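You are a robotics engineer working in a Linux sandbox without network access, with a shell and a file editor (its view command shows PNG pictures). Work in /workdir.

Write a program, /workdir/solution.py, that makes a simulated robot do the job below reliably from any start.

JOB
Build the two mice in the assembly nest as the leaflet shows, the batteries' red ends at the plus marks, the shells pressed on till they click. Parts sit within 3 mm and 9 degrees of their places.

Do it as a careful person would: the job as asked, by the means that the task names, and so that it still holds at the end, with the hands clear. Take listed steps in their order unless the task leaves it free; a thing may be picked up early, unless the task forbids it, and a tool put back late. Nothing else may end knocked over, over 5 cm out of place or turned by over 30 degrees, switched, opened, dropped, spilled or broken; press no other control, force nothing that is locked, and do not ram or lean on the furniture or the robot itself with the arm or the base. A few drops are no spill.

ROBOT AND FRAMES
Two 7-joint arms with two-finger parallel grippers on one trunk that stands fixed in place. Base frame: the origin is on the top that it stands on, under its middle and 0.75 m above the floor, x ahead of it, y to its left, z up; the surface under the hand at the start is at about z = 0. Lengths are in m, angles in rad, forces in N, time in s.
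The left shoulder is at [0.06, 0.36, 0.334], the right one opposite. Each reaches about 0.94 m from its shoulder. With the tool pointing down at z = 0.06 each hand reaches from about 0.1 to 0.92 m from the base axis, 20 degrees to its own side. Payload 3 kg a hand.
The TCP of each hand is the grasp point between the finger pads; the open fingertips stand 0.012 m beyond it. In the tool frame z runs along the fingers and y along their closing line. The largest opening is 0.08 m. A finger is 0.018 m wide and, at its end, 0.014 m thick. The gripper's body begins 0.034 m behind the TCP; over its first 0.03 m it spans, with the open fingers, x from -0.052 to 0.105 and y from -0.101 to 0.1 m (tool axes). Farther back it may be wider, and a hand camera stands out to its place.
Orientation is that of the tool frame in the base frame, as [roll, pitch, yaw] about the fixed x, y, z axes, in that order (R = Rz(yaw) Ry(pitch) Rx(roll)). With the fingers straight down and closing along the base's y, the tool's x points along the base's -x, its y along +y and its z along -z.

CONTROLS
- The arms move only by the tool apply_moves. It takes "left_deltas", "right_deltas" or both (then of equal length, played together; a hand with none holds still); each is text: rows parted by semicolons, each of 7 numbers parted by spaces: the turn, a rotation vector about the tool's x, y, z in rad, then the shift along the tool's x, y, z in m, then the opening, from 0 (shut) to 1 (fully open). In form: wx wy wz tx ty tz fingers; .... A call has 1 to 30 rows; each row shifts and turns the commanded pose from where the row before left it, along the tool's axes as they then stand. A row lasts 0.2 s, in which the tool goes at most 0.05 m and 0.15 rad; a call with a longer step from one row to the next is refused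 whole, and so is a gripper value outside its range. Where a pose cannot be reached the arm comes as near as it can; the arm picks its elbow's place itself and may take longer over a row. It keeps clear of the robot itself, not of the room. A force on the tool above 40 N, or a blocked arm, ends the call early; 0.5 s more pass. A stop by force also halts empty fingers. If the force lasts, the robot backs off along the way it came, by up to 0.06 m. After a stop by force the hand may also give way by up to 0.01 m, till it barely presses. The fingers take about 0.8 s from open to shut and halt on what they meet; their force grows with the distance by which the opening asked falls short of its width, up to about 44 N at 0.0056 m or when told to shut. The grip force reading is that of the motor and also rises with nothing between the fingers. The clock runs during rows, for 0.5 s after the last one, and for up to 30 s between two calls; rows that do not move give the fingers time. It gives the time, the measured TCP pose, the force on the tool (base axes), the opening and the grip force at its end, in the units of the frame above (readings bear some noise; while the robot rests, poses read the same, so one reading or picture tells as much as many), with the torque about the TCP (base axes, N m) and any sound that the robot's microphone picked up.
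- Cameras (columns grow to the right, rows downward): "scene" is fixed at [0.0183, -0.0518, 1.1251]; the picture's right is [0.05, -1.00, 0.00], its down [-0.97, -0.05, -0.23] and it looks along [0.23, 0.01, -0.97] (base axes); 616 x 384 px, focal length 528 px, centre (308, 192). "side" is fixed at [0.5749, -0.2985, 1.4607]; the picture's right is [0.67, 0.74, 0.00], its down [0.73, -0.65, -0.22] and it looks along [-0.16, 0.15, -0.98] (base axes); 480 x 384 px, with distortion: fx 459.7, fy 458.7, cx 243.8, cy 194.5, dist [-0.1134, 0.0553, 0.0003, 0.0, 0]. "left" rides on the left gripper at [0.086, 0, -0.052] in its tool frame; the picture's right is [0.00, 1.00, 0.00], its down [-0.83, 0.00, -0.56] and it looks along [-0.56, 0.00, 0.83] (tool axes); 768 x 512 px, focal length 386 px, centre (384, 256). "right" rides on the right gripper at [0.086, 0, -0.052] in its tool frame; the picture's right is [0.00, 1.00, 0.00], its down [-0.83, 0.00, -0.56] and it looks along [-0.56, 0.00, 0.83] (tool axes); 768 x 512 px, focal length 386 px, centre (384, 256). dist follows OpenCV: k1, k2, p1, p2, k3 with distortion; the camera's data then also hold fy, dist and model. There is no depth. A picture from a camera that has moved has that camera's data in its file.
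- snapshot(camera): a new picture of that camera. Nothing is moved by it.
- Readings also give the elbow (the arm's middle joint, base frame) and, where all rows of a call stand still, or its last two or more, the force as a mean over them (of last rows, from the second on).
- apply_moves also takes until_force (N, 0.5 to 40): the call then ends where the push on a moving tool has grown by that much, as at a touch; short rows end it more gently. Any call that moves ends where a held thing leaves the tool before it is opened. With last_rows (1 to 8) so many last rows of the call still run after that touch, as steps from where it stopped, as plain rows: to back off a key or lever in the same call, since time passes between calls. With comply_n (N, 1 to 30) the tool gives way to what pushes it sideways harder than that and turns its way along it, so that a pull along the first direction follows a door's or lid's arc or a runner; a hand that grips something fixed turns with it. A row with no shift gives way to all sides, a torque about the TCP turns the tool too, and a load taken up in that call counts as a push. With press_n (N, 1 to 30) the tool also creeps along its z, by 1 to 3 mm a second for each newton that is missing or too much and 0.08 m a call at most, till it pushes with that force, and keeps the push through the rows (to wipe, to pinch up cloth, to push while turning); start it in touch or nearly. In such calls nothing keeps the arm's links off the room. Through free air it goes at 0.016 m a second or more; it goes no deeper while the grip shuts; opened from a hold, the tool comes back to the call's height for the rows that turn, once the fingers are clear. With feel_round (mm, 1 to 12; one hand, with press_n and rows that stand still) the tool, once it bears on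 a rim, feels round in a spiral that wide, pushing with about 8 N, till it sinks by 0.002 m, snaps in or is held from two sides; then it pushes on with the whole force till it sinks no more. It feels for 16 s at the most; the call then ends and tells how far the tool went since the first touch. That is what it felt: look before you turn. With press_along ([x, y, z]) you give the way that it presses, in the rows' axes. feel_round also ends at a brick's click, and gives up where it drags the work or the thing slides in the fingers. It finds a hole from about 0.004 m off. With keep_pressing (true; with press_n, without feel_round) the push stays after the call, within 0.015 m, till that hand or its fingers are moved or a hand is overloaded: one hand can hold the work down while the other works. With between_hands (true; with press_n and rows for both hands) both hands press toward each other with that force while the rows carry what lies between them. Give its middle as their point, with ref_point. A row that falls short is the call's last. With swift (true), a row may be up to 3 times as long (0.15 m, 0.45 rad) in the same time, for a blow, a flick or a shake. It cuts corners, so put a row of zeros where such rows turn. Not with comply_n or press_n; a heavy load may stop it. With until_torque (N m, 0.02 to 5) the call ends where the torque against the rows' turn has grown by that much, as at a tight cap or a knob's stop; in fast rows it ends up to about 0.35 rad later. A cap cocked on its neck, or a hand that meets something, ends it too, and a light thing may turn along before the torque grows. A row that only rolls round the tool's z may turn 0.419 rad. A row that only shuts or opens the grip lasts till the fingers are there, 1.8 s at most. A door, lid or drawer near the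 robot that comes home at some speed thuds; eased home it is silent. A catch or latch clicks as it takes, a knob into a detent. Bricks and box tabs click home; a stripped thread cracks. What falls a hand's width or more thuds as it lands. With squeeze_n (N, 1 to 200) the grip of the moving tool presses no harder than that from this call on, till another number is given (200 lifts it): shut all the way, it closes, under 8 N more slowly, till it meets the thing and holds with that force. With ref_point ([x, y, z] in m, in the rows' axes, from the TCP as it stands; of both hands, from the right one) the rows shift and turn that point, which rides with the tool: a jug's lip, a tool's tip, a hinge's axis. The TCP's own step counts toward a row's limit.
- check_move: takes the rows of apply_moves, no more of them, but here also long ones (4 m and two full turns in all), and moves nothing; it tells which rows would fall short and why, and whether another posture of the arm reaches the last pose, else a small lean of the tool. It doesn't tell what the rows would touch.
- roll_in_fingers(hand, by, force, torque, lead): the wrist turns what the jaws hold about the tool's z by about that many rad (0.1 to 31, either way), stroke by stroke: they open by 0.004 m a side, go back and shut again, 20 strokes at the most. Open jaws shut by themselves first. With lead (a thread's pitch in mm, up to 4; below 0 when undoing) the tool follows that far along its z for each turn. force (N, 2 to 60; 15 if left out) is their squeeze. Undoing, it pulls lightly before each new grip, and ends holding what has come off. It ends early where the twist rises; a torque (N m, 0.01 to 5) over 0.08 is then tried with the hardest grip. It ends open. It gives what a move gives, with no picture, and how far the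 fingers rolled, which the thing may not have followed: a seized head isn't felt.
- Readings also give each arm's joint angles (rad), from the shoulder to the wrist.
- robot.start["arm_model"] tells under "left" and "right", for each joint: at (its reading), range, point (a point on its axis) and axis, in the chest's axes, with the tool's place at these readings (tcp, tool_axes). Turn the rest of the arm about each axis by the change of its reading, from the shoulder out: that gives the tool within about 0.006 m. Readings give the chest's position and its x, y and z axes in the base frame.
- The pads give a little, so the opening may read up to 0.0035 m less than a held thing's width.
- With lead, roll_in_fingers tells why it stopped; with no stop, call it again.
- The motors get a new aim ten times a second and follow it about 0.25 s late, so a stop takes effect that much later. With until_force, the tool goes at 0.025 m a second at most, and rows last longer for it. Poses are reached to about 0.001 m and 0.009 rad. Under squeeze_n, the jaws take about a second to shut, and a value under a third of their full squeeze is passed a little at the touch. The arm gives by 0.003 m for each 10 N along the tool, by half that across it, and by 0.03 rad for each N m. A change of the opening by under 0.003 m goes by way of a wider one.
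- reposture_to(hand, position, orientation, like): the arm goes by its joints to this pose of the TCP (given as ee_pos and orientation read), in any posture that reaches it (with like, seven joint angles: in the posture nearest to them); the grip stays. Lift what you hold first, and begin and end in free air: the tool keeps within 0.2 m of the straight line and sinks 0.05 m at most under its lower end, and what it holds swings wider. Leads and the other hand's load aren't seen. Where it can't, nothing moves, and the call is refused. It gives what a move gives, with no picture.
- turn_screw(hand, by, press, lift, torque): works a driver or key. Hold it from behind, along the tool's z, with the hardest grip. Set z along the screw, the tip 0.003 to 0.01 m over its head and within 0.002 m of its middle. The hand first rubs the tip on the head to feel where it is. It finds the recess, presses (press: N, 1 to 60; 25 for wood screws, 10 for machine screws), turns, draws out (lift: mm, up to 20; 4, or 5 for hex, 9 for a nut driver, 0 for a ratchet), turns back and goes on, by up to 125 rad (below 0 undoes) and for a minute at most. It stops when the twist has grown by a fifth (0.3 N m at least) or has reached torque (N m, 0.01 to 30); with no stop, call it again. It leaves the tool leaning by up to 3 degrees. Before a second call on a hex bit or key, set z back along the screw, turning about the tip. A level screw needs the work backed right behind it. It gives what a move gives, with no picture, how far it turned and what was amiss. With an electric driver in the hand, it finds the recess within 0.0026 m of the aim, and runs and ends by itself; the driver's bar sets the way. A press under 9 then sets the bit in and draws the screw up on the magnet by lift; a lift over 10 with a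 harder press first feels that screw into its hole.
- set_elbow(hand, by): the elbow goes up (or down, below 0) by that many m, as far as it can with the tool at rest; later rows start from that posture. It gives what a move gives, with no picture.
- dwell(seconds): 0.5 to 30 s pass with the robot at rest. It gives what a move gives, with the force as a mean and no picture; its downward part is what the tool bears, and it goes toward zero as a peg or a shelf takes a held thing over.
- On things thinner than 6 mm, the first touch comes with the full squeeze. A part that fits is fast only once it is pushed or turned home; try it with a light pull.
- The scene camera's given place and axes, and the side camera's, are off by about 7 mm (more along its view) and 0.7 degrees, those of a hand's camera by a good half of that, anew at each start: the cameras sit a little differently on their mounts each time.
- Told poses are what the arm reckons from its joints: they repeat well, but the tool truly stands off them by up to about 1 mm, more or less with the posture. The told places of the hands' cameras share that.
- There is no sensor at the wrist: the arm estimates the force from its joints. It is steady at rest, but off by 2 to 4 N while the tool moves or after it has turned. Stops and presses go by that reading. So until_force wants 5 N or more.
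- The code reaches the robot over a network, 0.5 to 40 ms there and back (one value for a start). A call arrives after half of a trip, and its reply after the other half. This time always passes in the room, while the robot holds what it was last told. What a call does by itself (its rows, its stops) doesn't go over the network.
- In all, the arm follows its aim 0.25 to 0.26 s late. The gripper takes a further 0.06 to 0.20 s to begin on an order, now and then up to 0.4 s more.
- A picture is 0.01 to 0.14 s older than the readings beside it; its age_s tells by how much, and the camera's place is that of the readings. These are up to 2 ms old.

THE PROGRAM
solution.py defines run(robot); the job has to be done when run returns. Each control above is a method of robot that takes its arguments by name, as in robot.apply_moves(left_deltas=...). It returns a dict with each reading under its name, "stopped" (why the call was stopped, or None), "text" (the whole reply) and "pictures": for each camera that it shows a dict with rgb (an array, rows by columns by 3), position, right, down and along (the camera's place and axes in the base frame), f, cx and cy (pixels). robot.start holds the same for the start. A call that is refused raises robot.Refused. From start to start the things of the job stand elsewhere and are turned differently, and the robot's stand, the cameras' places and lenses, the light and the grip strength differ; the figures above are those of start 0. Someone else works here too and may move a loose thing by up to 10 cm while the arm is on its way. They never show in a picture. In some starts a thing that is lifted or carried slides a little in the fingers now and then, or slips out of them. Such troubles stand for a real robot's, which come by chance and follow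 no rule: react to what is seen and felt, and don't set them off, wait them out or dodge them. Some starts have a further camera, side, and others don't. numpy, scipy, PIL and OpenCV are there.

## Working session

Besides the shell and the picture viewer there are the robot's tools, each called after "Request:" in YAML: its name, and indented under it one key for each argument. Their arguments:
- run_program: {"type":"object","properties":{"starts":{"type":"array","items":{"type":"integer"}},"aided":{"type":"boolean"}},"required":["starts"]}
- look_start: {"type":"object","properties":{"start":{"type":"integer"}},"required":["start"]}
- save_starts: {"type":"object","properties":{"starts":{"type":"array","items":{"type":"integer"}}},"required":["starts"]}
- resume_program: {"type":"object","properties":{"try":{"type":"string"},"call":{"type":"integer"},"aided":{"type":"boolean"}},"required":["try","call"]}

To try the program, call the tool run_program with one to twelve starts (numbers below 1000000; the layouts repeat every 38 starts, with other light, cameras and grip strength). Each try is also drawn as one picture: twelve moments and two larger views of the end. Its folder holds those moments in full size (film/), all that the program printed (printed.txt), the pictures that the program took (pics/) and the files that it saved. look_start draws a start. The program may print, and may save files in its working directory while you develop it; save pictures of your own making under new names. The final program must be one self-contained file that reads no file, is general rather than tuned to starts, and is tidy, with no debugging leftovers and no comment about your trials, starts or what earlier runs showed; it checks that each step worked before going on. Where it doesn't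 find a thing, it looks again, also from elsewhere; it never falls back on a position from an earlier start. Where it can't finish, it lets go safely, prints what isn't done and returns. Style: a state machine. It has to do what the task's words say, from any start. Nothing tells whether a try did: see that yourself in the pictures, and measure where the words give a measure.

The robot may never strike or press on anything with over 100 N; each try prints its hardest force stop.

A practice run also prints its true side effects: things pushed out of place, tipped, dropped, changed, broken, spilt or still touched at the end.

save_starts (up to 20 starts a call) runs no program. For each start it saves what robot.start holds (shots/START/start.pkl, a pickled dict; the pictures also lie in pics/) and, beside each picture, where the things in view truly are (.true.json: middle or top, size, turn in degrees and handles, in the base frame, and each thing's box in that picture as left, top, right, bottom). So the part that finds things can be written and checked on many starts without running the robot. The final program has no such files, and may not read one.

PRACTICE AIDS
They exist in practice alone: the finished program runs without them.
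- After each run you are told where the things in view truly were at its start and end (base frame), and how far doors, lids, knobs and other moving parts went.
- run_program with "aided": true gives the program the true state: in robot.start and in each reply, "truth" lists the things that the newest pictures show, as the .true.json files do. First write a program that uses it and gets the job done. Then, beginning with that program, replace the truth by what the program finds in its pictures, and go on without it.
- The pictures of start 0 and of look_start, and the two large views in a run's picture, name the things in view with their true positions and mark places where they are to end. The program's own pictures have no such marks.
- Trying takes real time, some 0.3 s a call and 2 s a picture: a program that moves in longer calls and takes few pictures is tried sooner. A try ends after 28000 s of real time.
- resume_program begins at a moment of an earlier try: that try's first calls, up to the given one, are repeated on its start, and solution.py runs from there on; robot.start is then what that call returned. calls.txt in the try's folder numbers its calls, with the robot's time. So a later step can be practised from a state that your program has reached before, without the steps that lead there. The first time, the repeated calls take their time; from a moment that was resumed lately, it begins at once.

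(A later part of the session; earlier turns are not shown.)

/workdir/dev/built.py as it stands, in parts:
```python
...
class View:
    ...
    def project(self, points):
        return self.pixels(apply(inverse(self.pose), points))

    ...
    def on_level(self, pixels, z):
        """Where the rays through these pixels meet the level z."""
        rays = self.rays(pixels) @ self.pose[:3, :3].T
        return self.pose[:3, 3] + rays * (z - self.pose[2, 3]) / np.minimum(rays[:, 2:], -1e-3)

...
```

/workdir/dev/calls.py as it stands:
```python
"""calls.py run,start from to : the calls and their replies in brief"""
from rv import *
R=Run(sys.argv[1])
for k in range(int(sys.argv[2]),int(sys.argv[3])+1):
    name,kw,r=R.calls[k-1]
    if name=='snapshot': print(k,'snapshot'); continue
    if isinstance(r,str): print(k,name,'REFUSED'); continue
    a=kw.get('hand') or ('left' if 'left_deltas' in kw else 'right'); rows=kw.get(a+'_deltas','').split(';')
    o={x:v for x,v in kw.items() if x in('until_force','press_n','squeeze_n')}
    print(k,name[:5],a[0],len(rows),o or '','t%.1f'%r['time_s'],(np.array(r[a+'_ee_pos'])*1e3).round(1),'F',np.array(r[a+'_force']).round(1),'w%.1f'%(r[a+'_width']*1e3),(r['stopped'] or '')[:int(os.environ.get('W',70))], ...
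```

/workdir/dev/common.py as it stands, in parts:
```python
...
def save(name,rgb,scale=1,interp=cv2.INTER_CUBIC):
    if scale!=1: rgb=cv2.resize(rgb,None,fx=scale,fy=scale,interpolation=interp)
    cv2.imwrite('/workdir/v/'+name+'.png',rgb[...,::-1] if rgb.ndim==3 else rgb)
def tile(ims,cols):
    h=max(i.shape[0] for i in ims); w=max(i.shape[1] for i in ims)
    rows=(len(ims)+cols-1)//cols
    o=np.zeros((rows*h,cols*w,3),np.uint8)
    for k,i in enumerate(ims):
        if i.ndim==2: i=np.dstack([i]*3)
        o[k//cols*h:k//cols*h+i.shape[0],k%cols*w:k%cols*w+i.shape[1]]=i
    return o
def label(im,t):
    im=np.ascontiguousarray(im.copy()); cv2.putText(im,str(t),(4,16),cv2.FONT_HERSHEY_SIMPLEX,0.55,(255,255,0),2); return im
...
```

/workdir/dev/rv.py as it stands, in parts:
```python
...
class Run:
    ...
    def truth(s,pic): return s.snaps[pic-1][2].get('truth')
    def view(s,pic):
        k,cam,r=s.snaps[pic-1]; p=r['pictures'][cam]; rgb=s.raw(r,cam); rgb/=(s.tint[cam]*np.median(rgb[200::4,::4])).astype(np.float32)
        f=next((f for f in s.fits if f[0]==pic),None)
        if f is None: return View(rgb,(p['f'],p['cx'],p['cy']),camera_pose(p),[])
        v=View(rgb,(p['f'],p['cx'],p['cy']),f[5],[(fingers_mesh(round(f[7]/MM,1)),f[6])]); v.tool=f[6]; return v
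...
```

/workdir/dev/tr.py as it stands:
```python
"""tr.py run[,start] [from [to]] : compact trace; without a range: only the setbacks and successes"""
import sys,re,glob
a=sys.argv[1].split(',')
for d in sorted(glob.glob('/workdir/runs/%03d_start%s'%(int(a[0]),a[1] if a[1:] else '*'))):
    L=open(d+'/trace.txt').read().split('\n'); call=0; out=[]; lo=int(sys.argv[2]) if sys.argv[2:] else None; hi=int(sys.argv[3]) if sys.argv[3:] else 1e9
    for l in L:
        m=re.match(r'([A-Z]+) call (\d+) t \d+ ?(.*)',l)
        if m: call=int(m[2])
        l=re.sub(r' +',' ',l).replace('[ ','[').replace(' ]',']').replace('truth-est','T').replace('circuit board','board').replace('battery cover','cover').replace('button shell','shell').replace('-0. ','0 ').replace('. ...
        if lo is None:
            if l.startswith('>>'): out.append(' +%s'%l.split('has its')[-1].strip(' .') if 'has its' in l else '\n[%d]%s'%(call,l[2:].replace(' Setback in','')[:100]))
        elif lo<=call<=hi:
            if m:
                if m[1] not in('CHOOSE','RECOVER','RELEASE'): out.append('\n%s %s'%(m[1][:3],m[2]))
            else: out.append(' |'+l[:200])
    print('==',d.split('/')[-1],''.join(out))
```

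```bash
cd /workdir/dev; awk '/LET FALL receiver/{c++} c>=1' ../runs/028_start381/trace.txt | grep -v "^CHOOSE\|^RECOVER\|^SEARCH" | cut -c1-170 | head -64; grep -n "passed its" ../runs/028_start381/trace.txt | cut -c1-150
```

```text
   LET FALL receiver [387.3  64.6  93.5] 0.0
>> Setback in ALIGN: TEST drop of the receiver
   found receiver 1.44 pic 86
EXAMINE call 442 t 1174 receiver
   refit blue base [ 1.1  0.5 -0.9 -0.2  0.  -1.1] 0.55 pic 87 truth-est [-1.7  0.5 -9.7] tilt 0/1
   refit white base [ 0.4 -0.5 -0.8 -0.1  0.   0.7] 0.59 pic 87 truth-est [-1.2  1.  -9.9] tilt 0/0
   found receiver 1.51 pic 87
PLAN call 444 t 1211 receiver
   shove left [-65.   0.   0.] [438.5  82.9  21.5] [ 0.  0. -1.] 0.0
SHOVE call 444 t 1248 receiver
EXAMINE call 452 t 1271 receiver
   refit blue base [-0.1  0.1  0.7 -0.2  0.  -0.1] 0.54 pic 88 truth-est [ -1.6   0.3 -10.4] tilt 0/1
   refit white base [-0.1  0.   0.4 -0.1  0.1  0.1] 0.60 pic 88 truth-est [ -1.1   1.  -10.3] tilt 0/0
   found receiver 1.41 pic 88
PLAN call 456 t 1312 receiver
   pick right grip 143 cost 1.0 total 7.9 gap 12 [352.6  83.   11.5] ['white', 'blue'] [ 1.   0.4  0.   2.3  0.   0.5 -0.6] truth-est [-0.6 -0.   0.5] tilt 80/90
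GRASP call 456 t 1313 receiver
   refit receiver [ 0.1 -0.8 -0.4  0.4 -0.7  0.3] 0.82 pic 89 truth-est [ 0.2 -0.4  0.5] tilt 80/89
INSPECT call 466 t 1343 receiver
   grip [-0.1  0.   0. ] [ 0.   0.5 -0. ] moved 0.2 score 0.69 w 15.1 pic 90 truth-est [ 0.6 -0.3 -0.2] tilt 80/88
   put None cost 0.5 [295.9 -94.3  13.1] [ 0.9  0.  -0.   2.9  0.   0.2  0.1]
ALIGN call 467 t 1346 receiver
   grip [-0.1 -0.1  0.1] [-0.   0.4 -0.2] moved 0.2 score 0.79 w 15.1 pic 91 truth-est [-0.8 -1.  -0.4] tilt 82/90
LOWER call 470 t 1356 receiver
   call 472 apply_moves stopped in row 14 (right hand): the force on the tool passed its limit at 40 N (the readings are from after the stop); the commanded pose is now t
   lowered [-0.5  0.3  0.2  0.1  0.2 -0.3] F [-0.7 -0.9 -0.8] []
RELEASE call 472 t 1362 receiver
EXAMINE call 476 t 1368 receiver
   found receiver 1.51 pic 92
PLAN call 481 t 1402 receiver
   pick left grip 146 cost 0.1 total 4.1 gap 12 [300.5 -90.1   3.8] ['white', 'blue'] [ 1.5  0.5 -0.2  2.  -0.7  1.1 -0.6] truth-est [-1.5  0.1  0.2] tilt 80/90
GRASP call 481 t 1402 receiver
   refit receiver [ 0.2 -0.4  0.1  0.  -0.7  0. ] 0.69 pic 93 truth-est [-1.2 -0.1  0.4] tilt 80/89
INSPECT call 488 t 1424 receiver
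   grip [-0.1  0.1 -0. ] [-0.9 -0.5  1.2] moved 0.5 score 0.66 w 14.9 pic 94 truth-est [-0.6 -0.   0.3] tilt 80/88
   put blue cost 2.4 [343.7  34.1  50. ] [-0.2  0.6  0.9  2.2 -0.   1.1 -2.4]
ALIGN call 489 t 1428 receiver
   grip [ 0.  0. -0.] [ 0. -0. -0.] moved 0.0 score 0.00 w 14.9 pic 95 truth-est [-0.2 -0.3  0.1] tilt 9/1
   refit blue base [-0.4  0.3 -0.4  0.5 -0.5  0.5] 0.25 pic 95 truth-est [ -1.    0.2 -10.1] tilt 0/0
LOWER call 494 t 1440 receiver
   lowered [-0.4  0.4  0.2 -0.   0.   0.3] F [-0.1 -0.7 -0.2] []
RELEASE call 496 t 1446 receiver
CHECK call 498 t 1449 receiver
   refit blue base [-1.2  0.4 -0.2 -0.1  0.2  0.8] 0.28 pic 96 truth-est [ 0.2 -1.2 -9.8] tilt 0/0
   refit receiver [-0.1  0.1 -0.6 -0.1  0.2 -0.4] 0.76 pic 96 truth-est [ 0.1 -0.5  0.3] tilt 0/0
>> The blue mouse has its receiver.
EXAMINE call 501 t 1454 receiver
   found white battery cover 1.61; receiver 1.69 pic 97
PLAN call 505 t 1467 receiver
   pick left grip 33 cost 0.6 total 7.1 gap 12 [312.6 501.3   9.1] ['white'] [-0.4 -0.1 -0.1  2.9 -0.   0.6  0. ] truth-est [-0.6 -0.3 -0.1] tilt 0/0
GRASP call 505 t 1468 receiver
   refit receiver [ 0.3  0.3 -0.  -0.   0.  -0.3] 0.95 pic 98 truth-est [-0.5  0.1 -0.1] tilt 0/0
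INSPECT call 512 t 1480 receiver
   grip [ 0.3 -0.  -0.1] [-0.  -0.9  0.1] moved 0.5 score 0.92 w 15.1 pic 99 truth-est [ 0.2 -0.2  0.2] tilt 0/1
   put None cost 1.0 [220.4  49.5  22. ] [ 1.2  0.1 -0.1  2.7  0.1  0.6  0.2]
ALIGN call 513 t 1484 receiver
   grip [ 0.1  0.2 -0.1] [ 0.  -0.4  0. ] moved 0.3 score 0.83 w 15.1 pic 100 truth-est [ 0.2 -0.1  0.1] tilt 1/0
LOWER call 518 t 1496 receiver
   lowered [-0.6  0.1 -0.7 -0.1 -0.  -0.1] F [ 0.7 -1.4  0.8] []
RELEASE call 520 t 1501 receiver
EXAMINE call 524 t 1505 receiver
   found receiver 1.67 pic 101
PLAN call 529 t 1548 receiver
   pick right grip 0 cost 0.0 total 0.3 gap 12 [220.5  49.3   9.1] ['white'] [ 1.2  0.2 -0.   2.6  0.   0.4 -1.2] truth-est [-0.5  0.7 -0.1] tilt 0/0
350:   call 472 apply_moves stopped in row 14 (right hand): the force on the tool passed its limit at 40 N (the readings are from after the stop); the
```

```bash
cd /workdir/dev; awk '/LET FALL receiver/{c++} c>=2' ../runs/028_start381/trace.txt | grep -v "^CHOOSE\|^RECOVER\|^SEARCH" | cut -c1-120 | head -24;  awk '/LET FALL cover/{c++} c>=1' ../runs/028_start380/trace.txt | grep -v "^CHOOSE\|^RECOVER\|^SEARCH" | cut -c1-120 | head -14; awk '/LET FALL board/{c++} c>=1' ../runs/028_start387/trace.txt | grep -v "^CHOOSE\|^RECOVER\|^SEARCH" | cut -c1-120 | head -12; cat > t_crop.py <<'EOF'
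"""crops round true things: RUN,START:pic:word[:half] ..."""
from rv import *
ims=[]
for a in sys.argv[1:]:
    r,pic,word,*h=a.split(':'); R=Run(r); pic=int(pic); v=R.view(pic); h=int(h[0]) if h else 60
    T=[t for t in R.truth(pic) if word in t['name'] and 'centre' in t]; mid=v.on_level(v.middle[None],0)[0]
    t=min(T,key=lambda t:np.linalg.norm(t['centre']-mid)+1*(t['tilt']<3)); print(a,t['centre'],t['tilt'])
    c,rw=np.clip(v.project(np.array([t['centre']]))[0].astype(int),0,[767,511])
    im=cv2.copyMakeBorder((255*np.clip(v.rgb/2.3,0,1)**.7).astype(np.uint8),h,h,h,h,0)[rw:rw+2*h,c:c+2*h]
    ims.append(label(cv2.resize(im,(300,300),interpolation=cv2.INTER_CUBIC),a))
save('rv',tile(ims,min(4,len(ims))))
EOF
```

```text
   LET FALL receiver [258.7  88.6  94.6] 0.0
>> Setback in ALIGN: TEST drop of the receiver
   found receiver 1.08 pic 104
EXAMINE call 545 t 1629 receiver
   found holder 1.09; receiver 0.99 pic 105
>> Setback in EXAMINE: what seemed to be a receiver doesn't look like one from close by
   found receiver 1.11 pic 106
EXAMINE call 549 t 1740 receiver
   found receiver 1.03 pic 107
>> Setback in EXAMINE: what seemed to be a receiver doesn't look like one from close by
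   found receiver 1.11 pic 108
EXAMINE call 553 t 1865 receiver
   found holder 1.15; receiver 0.98 pic 109
>> Setback in EXAMINE: what seemed to be a receiver doesn't look like one from close by
   found holder 1.39; receiver 1.17 pic 110
EXAMINE call 559 t 1981 receiver
   found receiver 0.93 pic 111
>> Setback in EXAMINE: what seemed to be a receiver doesn't look like one from close by
   found receiver 1.27 pic 112
EXAMINE call 563 t 2063 receiver
   found receiver 1.26 pic 113
PLAN call 565 t 2096 receiver
   pick right grip 30 cost 0.0 total 0.8 gap 12 [276.9  84.   18.7] ['white'] [ 0.6  0.3  0.4  2.4  0.   0.6 -1.7] truth
GRASP call 565 t 2097 receiver
   LET FALL cover [374.3 -32.6  87.2] 0.0
>> Setback in ALIGN: TEST drop of the blue battery cover
   found blue battery cover 0.93 pic 147
EXAMINE call 791 t 2427 blue battery cover
   refit white base [-0.4  0.4 -0.3  0.  -0.  -0.5] 0.63 pic 148 truth-est [ -0.1  -0.6 -10.6] tilt 0/1
   refit blue base [ 0.7 -1.1  0.   0.1 -0.2  1. ] 0.48 pic 148 truth-est [ 0.3  0.7 -9.4] tilt 0/0
   found blue battery cover 0.92 pic 148
>> Setback in EXAMINE: what seemed to be a blue battery cover doesn't look like one from close by
   found blue battery cover 0.64 pic 149
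EXAMINE call 795 t 2500 blue battery cover
   refit blue base [-0.1  0.6  0.3 -0.2 -0.1 -0.2] 0.50 pic 150 truth-est [ 0.4  0.  -9.7] tilt 0/0
   found blue battery cover 0.71 pic 150
>> Setback in EXAMINE: what seemed to be a blue battery cover doesn't look like one from close by
   found blue battery cover 0.63 pic 151
   LET FALL board [ 355.7 -236.4   93.8] 0.0
>> Setback in ALIGN: TEST drop of the circuit board
   found holder 1.08; circuit board 0.70; wheel 1.14 pic 29
EXAMINE call 144 t 375 circuit board
   refit white base [ 0.  -0.1  0.4 -0.2 -0.1 -0. ] 0.66 pic 30 truth-est [ 0.1 -0.2  0.1] tilt 0/0
   found holder 1.06; circuit board 0.71; wheel 1.15 pic 30
>> Setback in EXAMINE: what seemed to be a circuit board doesn't look like one from close by
   found holder 1.08; wheel 1.18 pic 31
   found holder 1.18; wheel 1.07; receiver 1.53 pic 32
   found holder 1.24; wheel 1.06; battery 1.47; receiver 1.46 pic 33
   found holder 1.40; circuit board 0.70; wheel 0.99; battery 1.50 pic 34
EXAMINE call 154 t 425 circuit board
```

```bash
cd /workdir/dev; python t_crop.py 28,381:104:receiver 28,381:105:receiver 28,381:113:receiver 28,381:68:wheel 28,380:147:"blue battery":100 28,380:148:"blue battery":100 28,387:29:board:80 28,387:30:board:80
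```

```text
28,381:104:receiver [0.271, 0.085, 0.004] 90
28,381:105:receiver [0.271, 0.085, 0.004] 90
28,381:113:receiver [0.271, 0.085, 0.004] 90
28,381:68:wheel [0.353, 0.269, 0.008] 105
28,380:147:blue battery:100 [0.352, -0.065, 0.029] 127
28,380:148:blue battery:100 [0.352, -0.065, 0.029] 127
28,387:29:board:80 [0.344, -0.227, 0.007] 163
28,387:30:board:80 [0.344, -0.227, 0.007] 163
```

View /workdir/v/rv.png

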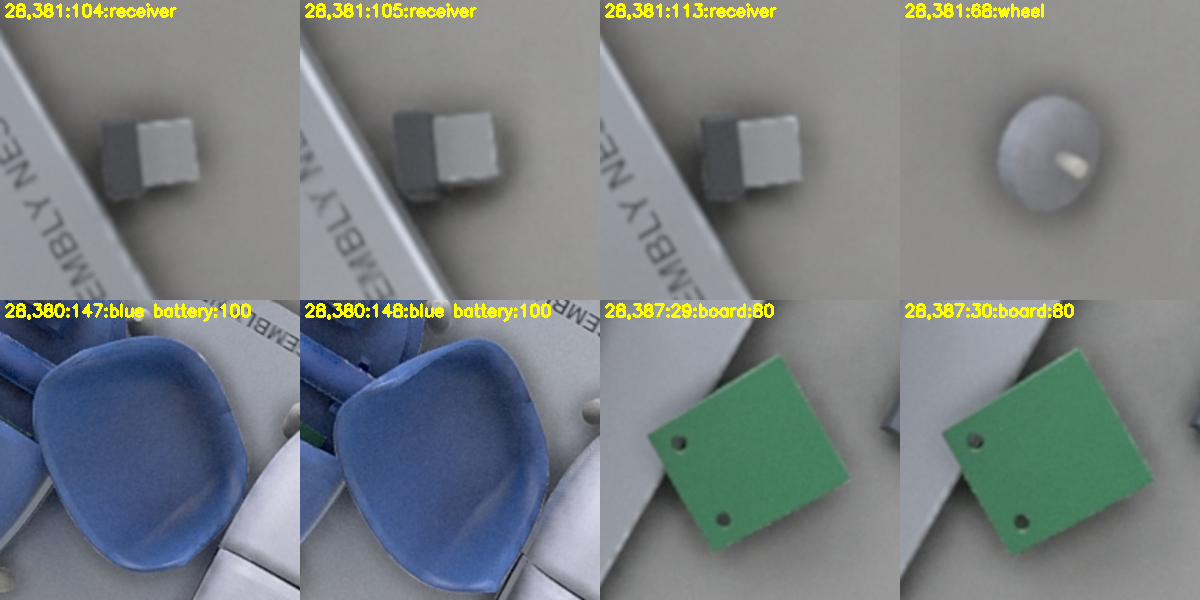

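```bash
cd /workdir/dev; python tr.py 28,30 300 392 | grep -v "^CHOOSE\|^RECOVER" | cut -c1-200 | head -60; python calls.py 28,30 336 368 | cut -c1-150
```

```text
== 028_start30 
CHE 301 | refit blue base [0.5 -0.1 0.6 0.2 0.2 -0.2] 0.40 pic 61 T [0.2 -0.1 -10.3] tilt 0/0 | refit battery [-0.8 0 -0.2 0.5 0 0.7] 0.44 pic 61 T [0 0.1 -0.5] tilt 0/1 |>> The blue mouse has its bat
EXA 304 | found receiver 1.56 pic 62
PLA 308 | pick left grip 0 cost 0.0 total 0.3 gap 12 [247.5 -146.6 9.1] ['white', 'blue'] [1.2 0.4 0 2.3 0 0.5 1.8] T [-0.5 0.6 -0.1] tilt 0/0
GRA 308 | refit receiver [-0.2 0.5 0 0 0 0.2] 0.91 pic 63 T [0 0.3 -0.1] tilt 0/0
INS 317 | grip [-0.2 0.1 0] [0.2 -1.5 0] moved 0.5 score 0.79 w 15.1 pic 64 T [0.1 -0.2 0.1] tilt 0/2 | put blue cost 0.2 [280.1 -65.9 49.8] [1 0.3 0.1 2.5 0 0.4 1.1]
ALI 318 | grip [0.1 0 0] [0 0 0] moved 0.1 score 0.63 w 15.1 pic 65 T [0.3 0.3 0.3] tilt 2/0 | refit blue base [0.2 -0.3 -0.1 0 -0.5 0.3] 0.43 pic 65 T [0.1 0.2 -10.2] tilt 0/0
LOW 321 | lowered [0.2 -0.3 0.4 0.2 -0.1 0.1] F [-1.7 0.7 0.2] []
CHE 325 | refit blue base [0.2 0.1 0.3 0 -0.3 0] 0.49 pic 66 T [0 0.1 -10.5] tilt 0/0 | refit receiver [0.2 -0.3 -0.2 0.2 -0.1 -0.3] 0.37 pic 66 T [-0.2 0.4 -0.2] tilt 0/1 |>> The blue mouse has its r
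EXA 328 | found receiver 1.61 pic 67
PLA 335 | pick right grip 49 cost 3.1 total 11.3 gap 12 [46.3 232 9.1] ['white'] [0.9 0.6 0.7 2.3 0.8 -0.1 -1.5] T [-0.3 0 -0.1] tilt 0/0
GRA 335 | REFUSED reposture_to right [47 231 95] it found no way there; nothing moved |>> Setback in GRASP: the right arm was stopped: it fell short
EXA 343 | found receiver 1.54 pic 68
PLA 349 | pick right grip 110 cost 4.2 total 13.0 gap 12 [46.4 232.2 9.1] ['white'] [1.4 0.5 0.1 2.1 -1.8 0.1 1.8] T [-0.4 -0.2 -0.1] tilt 0/0
GRA 349 | refit receiver [0 -0.3 0 0 0 -1.5] 0.86 pic 69 T [-0.6 -0.5 -0.1] tilt 0/0 |>> Setback in GRASP: the fingers shut to 0.0 mm on the receiver
EXA 367 | found receiver 1.11 pic 70
PLA 374 | pick right grip 25 cost 3.4 total 10.4 gap 12 [42.1 196.7 9.1] ['white'] [0.4 0.8 1.1 2.4 0.3 0 1.5] T [-6.1 1.3 -0.1] tilt 180/0
GRA 374 | refit receiver [1.4 -0.1 0 0 -0.1 -0.1] 0.23 pic 71 T [-7.4 1.8 -0.1] tilt 180/0 |>> Setback in GRASP: the receiver doesn't show where it lay
EXA 383 | found pic 72 |>> Setback in EXAMINE: the receiver isn't where it was
SEA 385 | found receiver 0.96 pic 73
EXA 387 | found holder 1.10; receiver 1.03 pic 74 |>> Setback in EXAMINE: what seemed to be a receiver doesn't look like one from close by
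SEA 392 | found holder 1.19; white cover 1.46 pic 75
336 repos l 1  t580.5 [242.4 123.  255.8] F [-1.3 -0.3 -2.7] w79.9   
337 repos l 1  t582.8 [437.9 281.  443.2] F [ 0.2 -1.1 -2.6] w79.9   
338 repos l 1  t584.0 [399.9 359.9 600.2] F [ 0.7 -0.4 -0.8] w79.9   
339 apply r 3 {'squeeze_n': 200} t585.7 [ 400.1 -360.2  600.3] F [-1.1  1.2  1.5] w31.1   
340 repos r 1  t587.7 [427.2  98.5 345.7] F [-2.2 -2.1  1.7] w31.1   
341 reposture_to REFUSED
342 apply r 23  t592.3 [ 86.9 239.9 114.7] F [-4.2 -2.8  0.8] w31.1   
343 apply r 3 {'squeeze_n': 200} t594.0 [ 87.  239.9 114.7] F [-3.9 -2.7  0.3] w79.7   
344 repos r 1  t613.4 [449.7  64.4 344.4] F [-2.1 -1.3 -0.2] w79.7   
345 repos r 1  t615.5 [ 399.2 -359.9  599.5] F [-0.4  1.6  0.5] w79.7   
346 repos l 1  t617.1 [436.7 168.8 430.9] F [-1.6 -1.1 -0.5] w79.9   
347 repos l 1  t618.6 [266.9 196.2 189.9] F [ 1.   1.4 -2.1] w79.9   
348 repos l 1  t620.0 [ 79.6 168.3  86.3] F [-1.4 -1.2  0.7] w79.9   
349 snapshot
350 repos l 1  t625.0 [216.  181.7 130.9] F [-2.   0.3 -1.2] w79.9   
351 repos l 1  t626.5 [398.2 164.5 367.6] F [ 0.4  1.9 -1.3] w79.9   
352 repos l 1  t628.5 [400.7 359.3 599.4] F [-0.6 -0.9 -1. ] w79.9   
353 apply r 3 {'squeeze_n': 200} t630.3 [ 399.3 -359.6  599.1] F [-0.6  1.6  2.3] w27.2   
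354 repos r 1  t632.8 [ 376.1 -315.2  564.3] F [ 0.3  2.3 -0.3] w27.2   
355 repos r 1  t634.3 [ 346.1 -273.   549.8] F [1.1 2.8 0.9] w27.2   
356 repos r 1  t636.1 [ 493.9 -339.3  375. ] F [-2.1  0.5  3.2] w27.2   
357 repos r 1  t637.8 [ 482.1 -271.9  186.7] F [-2.1 -1.6  2.7] w27.2   
358 repos r 1  t639.2 [381.1  58.9 147.2] F [-2.9 -4.   1.4] w27.2   
359 repos r 1  t640.5 [ 46.5 231.2  96.4] F [-2.2 -4.   0.2] w27.2   
360 apply r 4 {'until_force': 10} t642.6 [ 45.8 231.7  69.2] F [-0.1  1.7  1.1] w27.2   
361 snapshot
362 apply r 5 {'until_force': 10} t644.7 [ 46.8 231.7  51.7] F [-0.8  0.2 -0.8] w27.2   
363 apply r 9 {'until_force': 7} t647.0 [ 46.6 232.1  23.7] F [-0.3  1.3  2. ] w27.2   
364 apply r 3 {'squeeze_n': 4} t649.6 [ 46.6 232.1  23.7] F [-0.4  0.8  1.8] w0.0   
365 apply r 3 {'squeeze_n': 200} t651.1 [ 46.6 232.1  23.6] F [-0.3  1.4  2. ] w28.1   
366 apply r 5  t652.6 [ 47.1 231.4  84. ] F [1.1 0.3 1.3] w28.1   
367 apply r 3 {'squeeze_n': 200} t654.2 [ 47.1 231.4  83.8] F [1.1 1.  1.3] w79.9   
368 repos r 1  t673.9 [444.8  47.3 144.4] F [-1.4 -1.7  3.9] w79.9   
```

```bash
cd /workdir; wc -l dev/src/*; ls dev
```

```text
   193 dev/src/a_geometry.py
   145 dev/src/b_models.py
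   244 dev/src/c_vision.py
   136 dev/src/d_arm.py
   106 dev/src/e_space.py
   143 dev/src/f_rig.py
   186 dev/src/g_kinds.py
   269 dev/src/h_find.py
   294 dev/src/i_plan.py
   480 dev/src/j_job.py
  2196 total
__pycache__
bench.py
both.sh
build.py
built.py
calls.py
common.py
dbg.py
e1.py
ed.py
ex.py
he.py
he4.pkl
kin0.py
lab.py
m1.py
m2.py
m3.py
m4.py
m5.py
mods.py
off.py
ortho.py
rv.py
shapefit.py
src
src_bak1
src_bak2
src_bak3
src_bak4
state_a.pkl
state_b.pkl
state_c.pkl
state_d.pkl
state_e.pkl
state_f.pkl
stats.py
t_a.py
t_batt.py
t_cal.py
t_cal2.py
t_crop.py
t_fall.py
t_find.py
t_fing.py
t_held.py
t_held0.py
t_held1.py
t_held2.py
t_held3.py
t_held4.py
t_held5.py
t_leaf.py
t_plan.py
t_ref.py
t_ref2.py
t_ref3.py
t_ref4.py
t_refuse.py
t_route.py
t_route2.py
t_rx.py
t_rx2.py
t_self.py
t_self2.py
t_shove.py
t_show.py
t_stuck.py
t_sv.py
t_top.py
t_wheel.py
t_wheel0.py
t_why.py
tr.py
trace_run.py
x_drop.py
x_lab.py
x_probe.py
x_probe2.py
x_probe3.py
x_probe4.py
```

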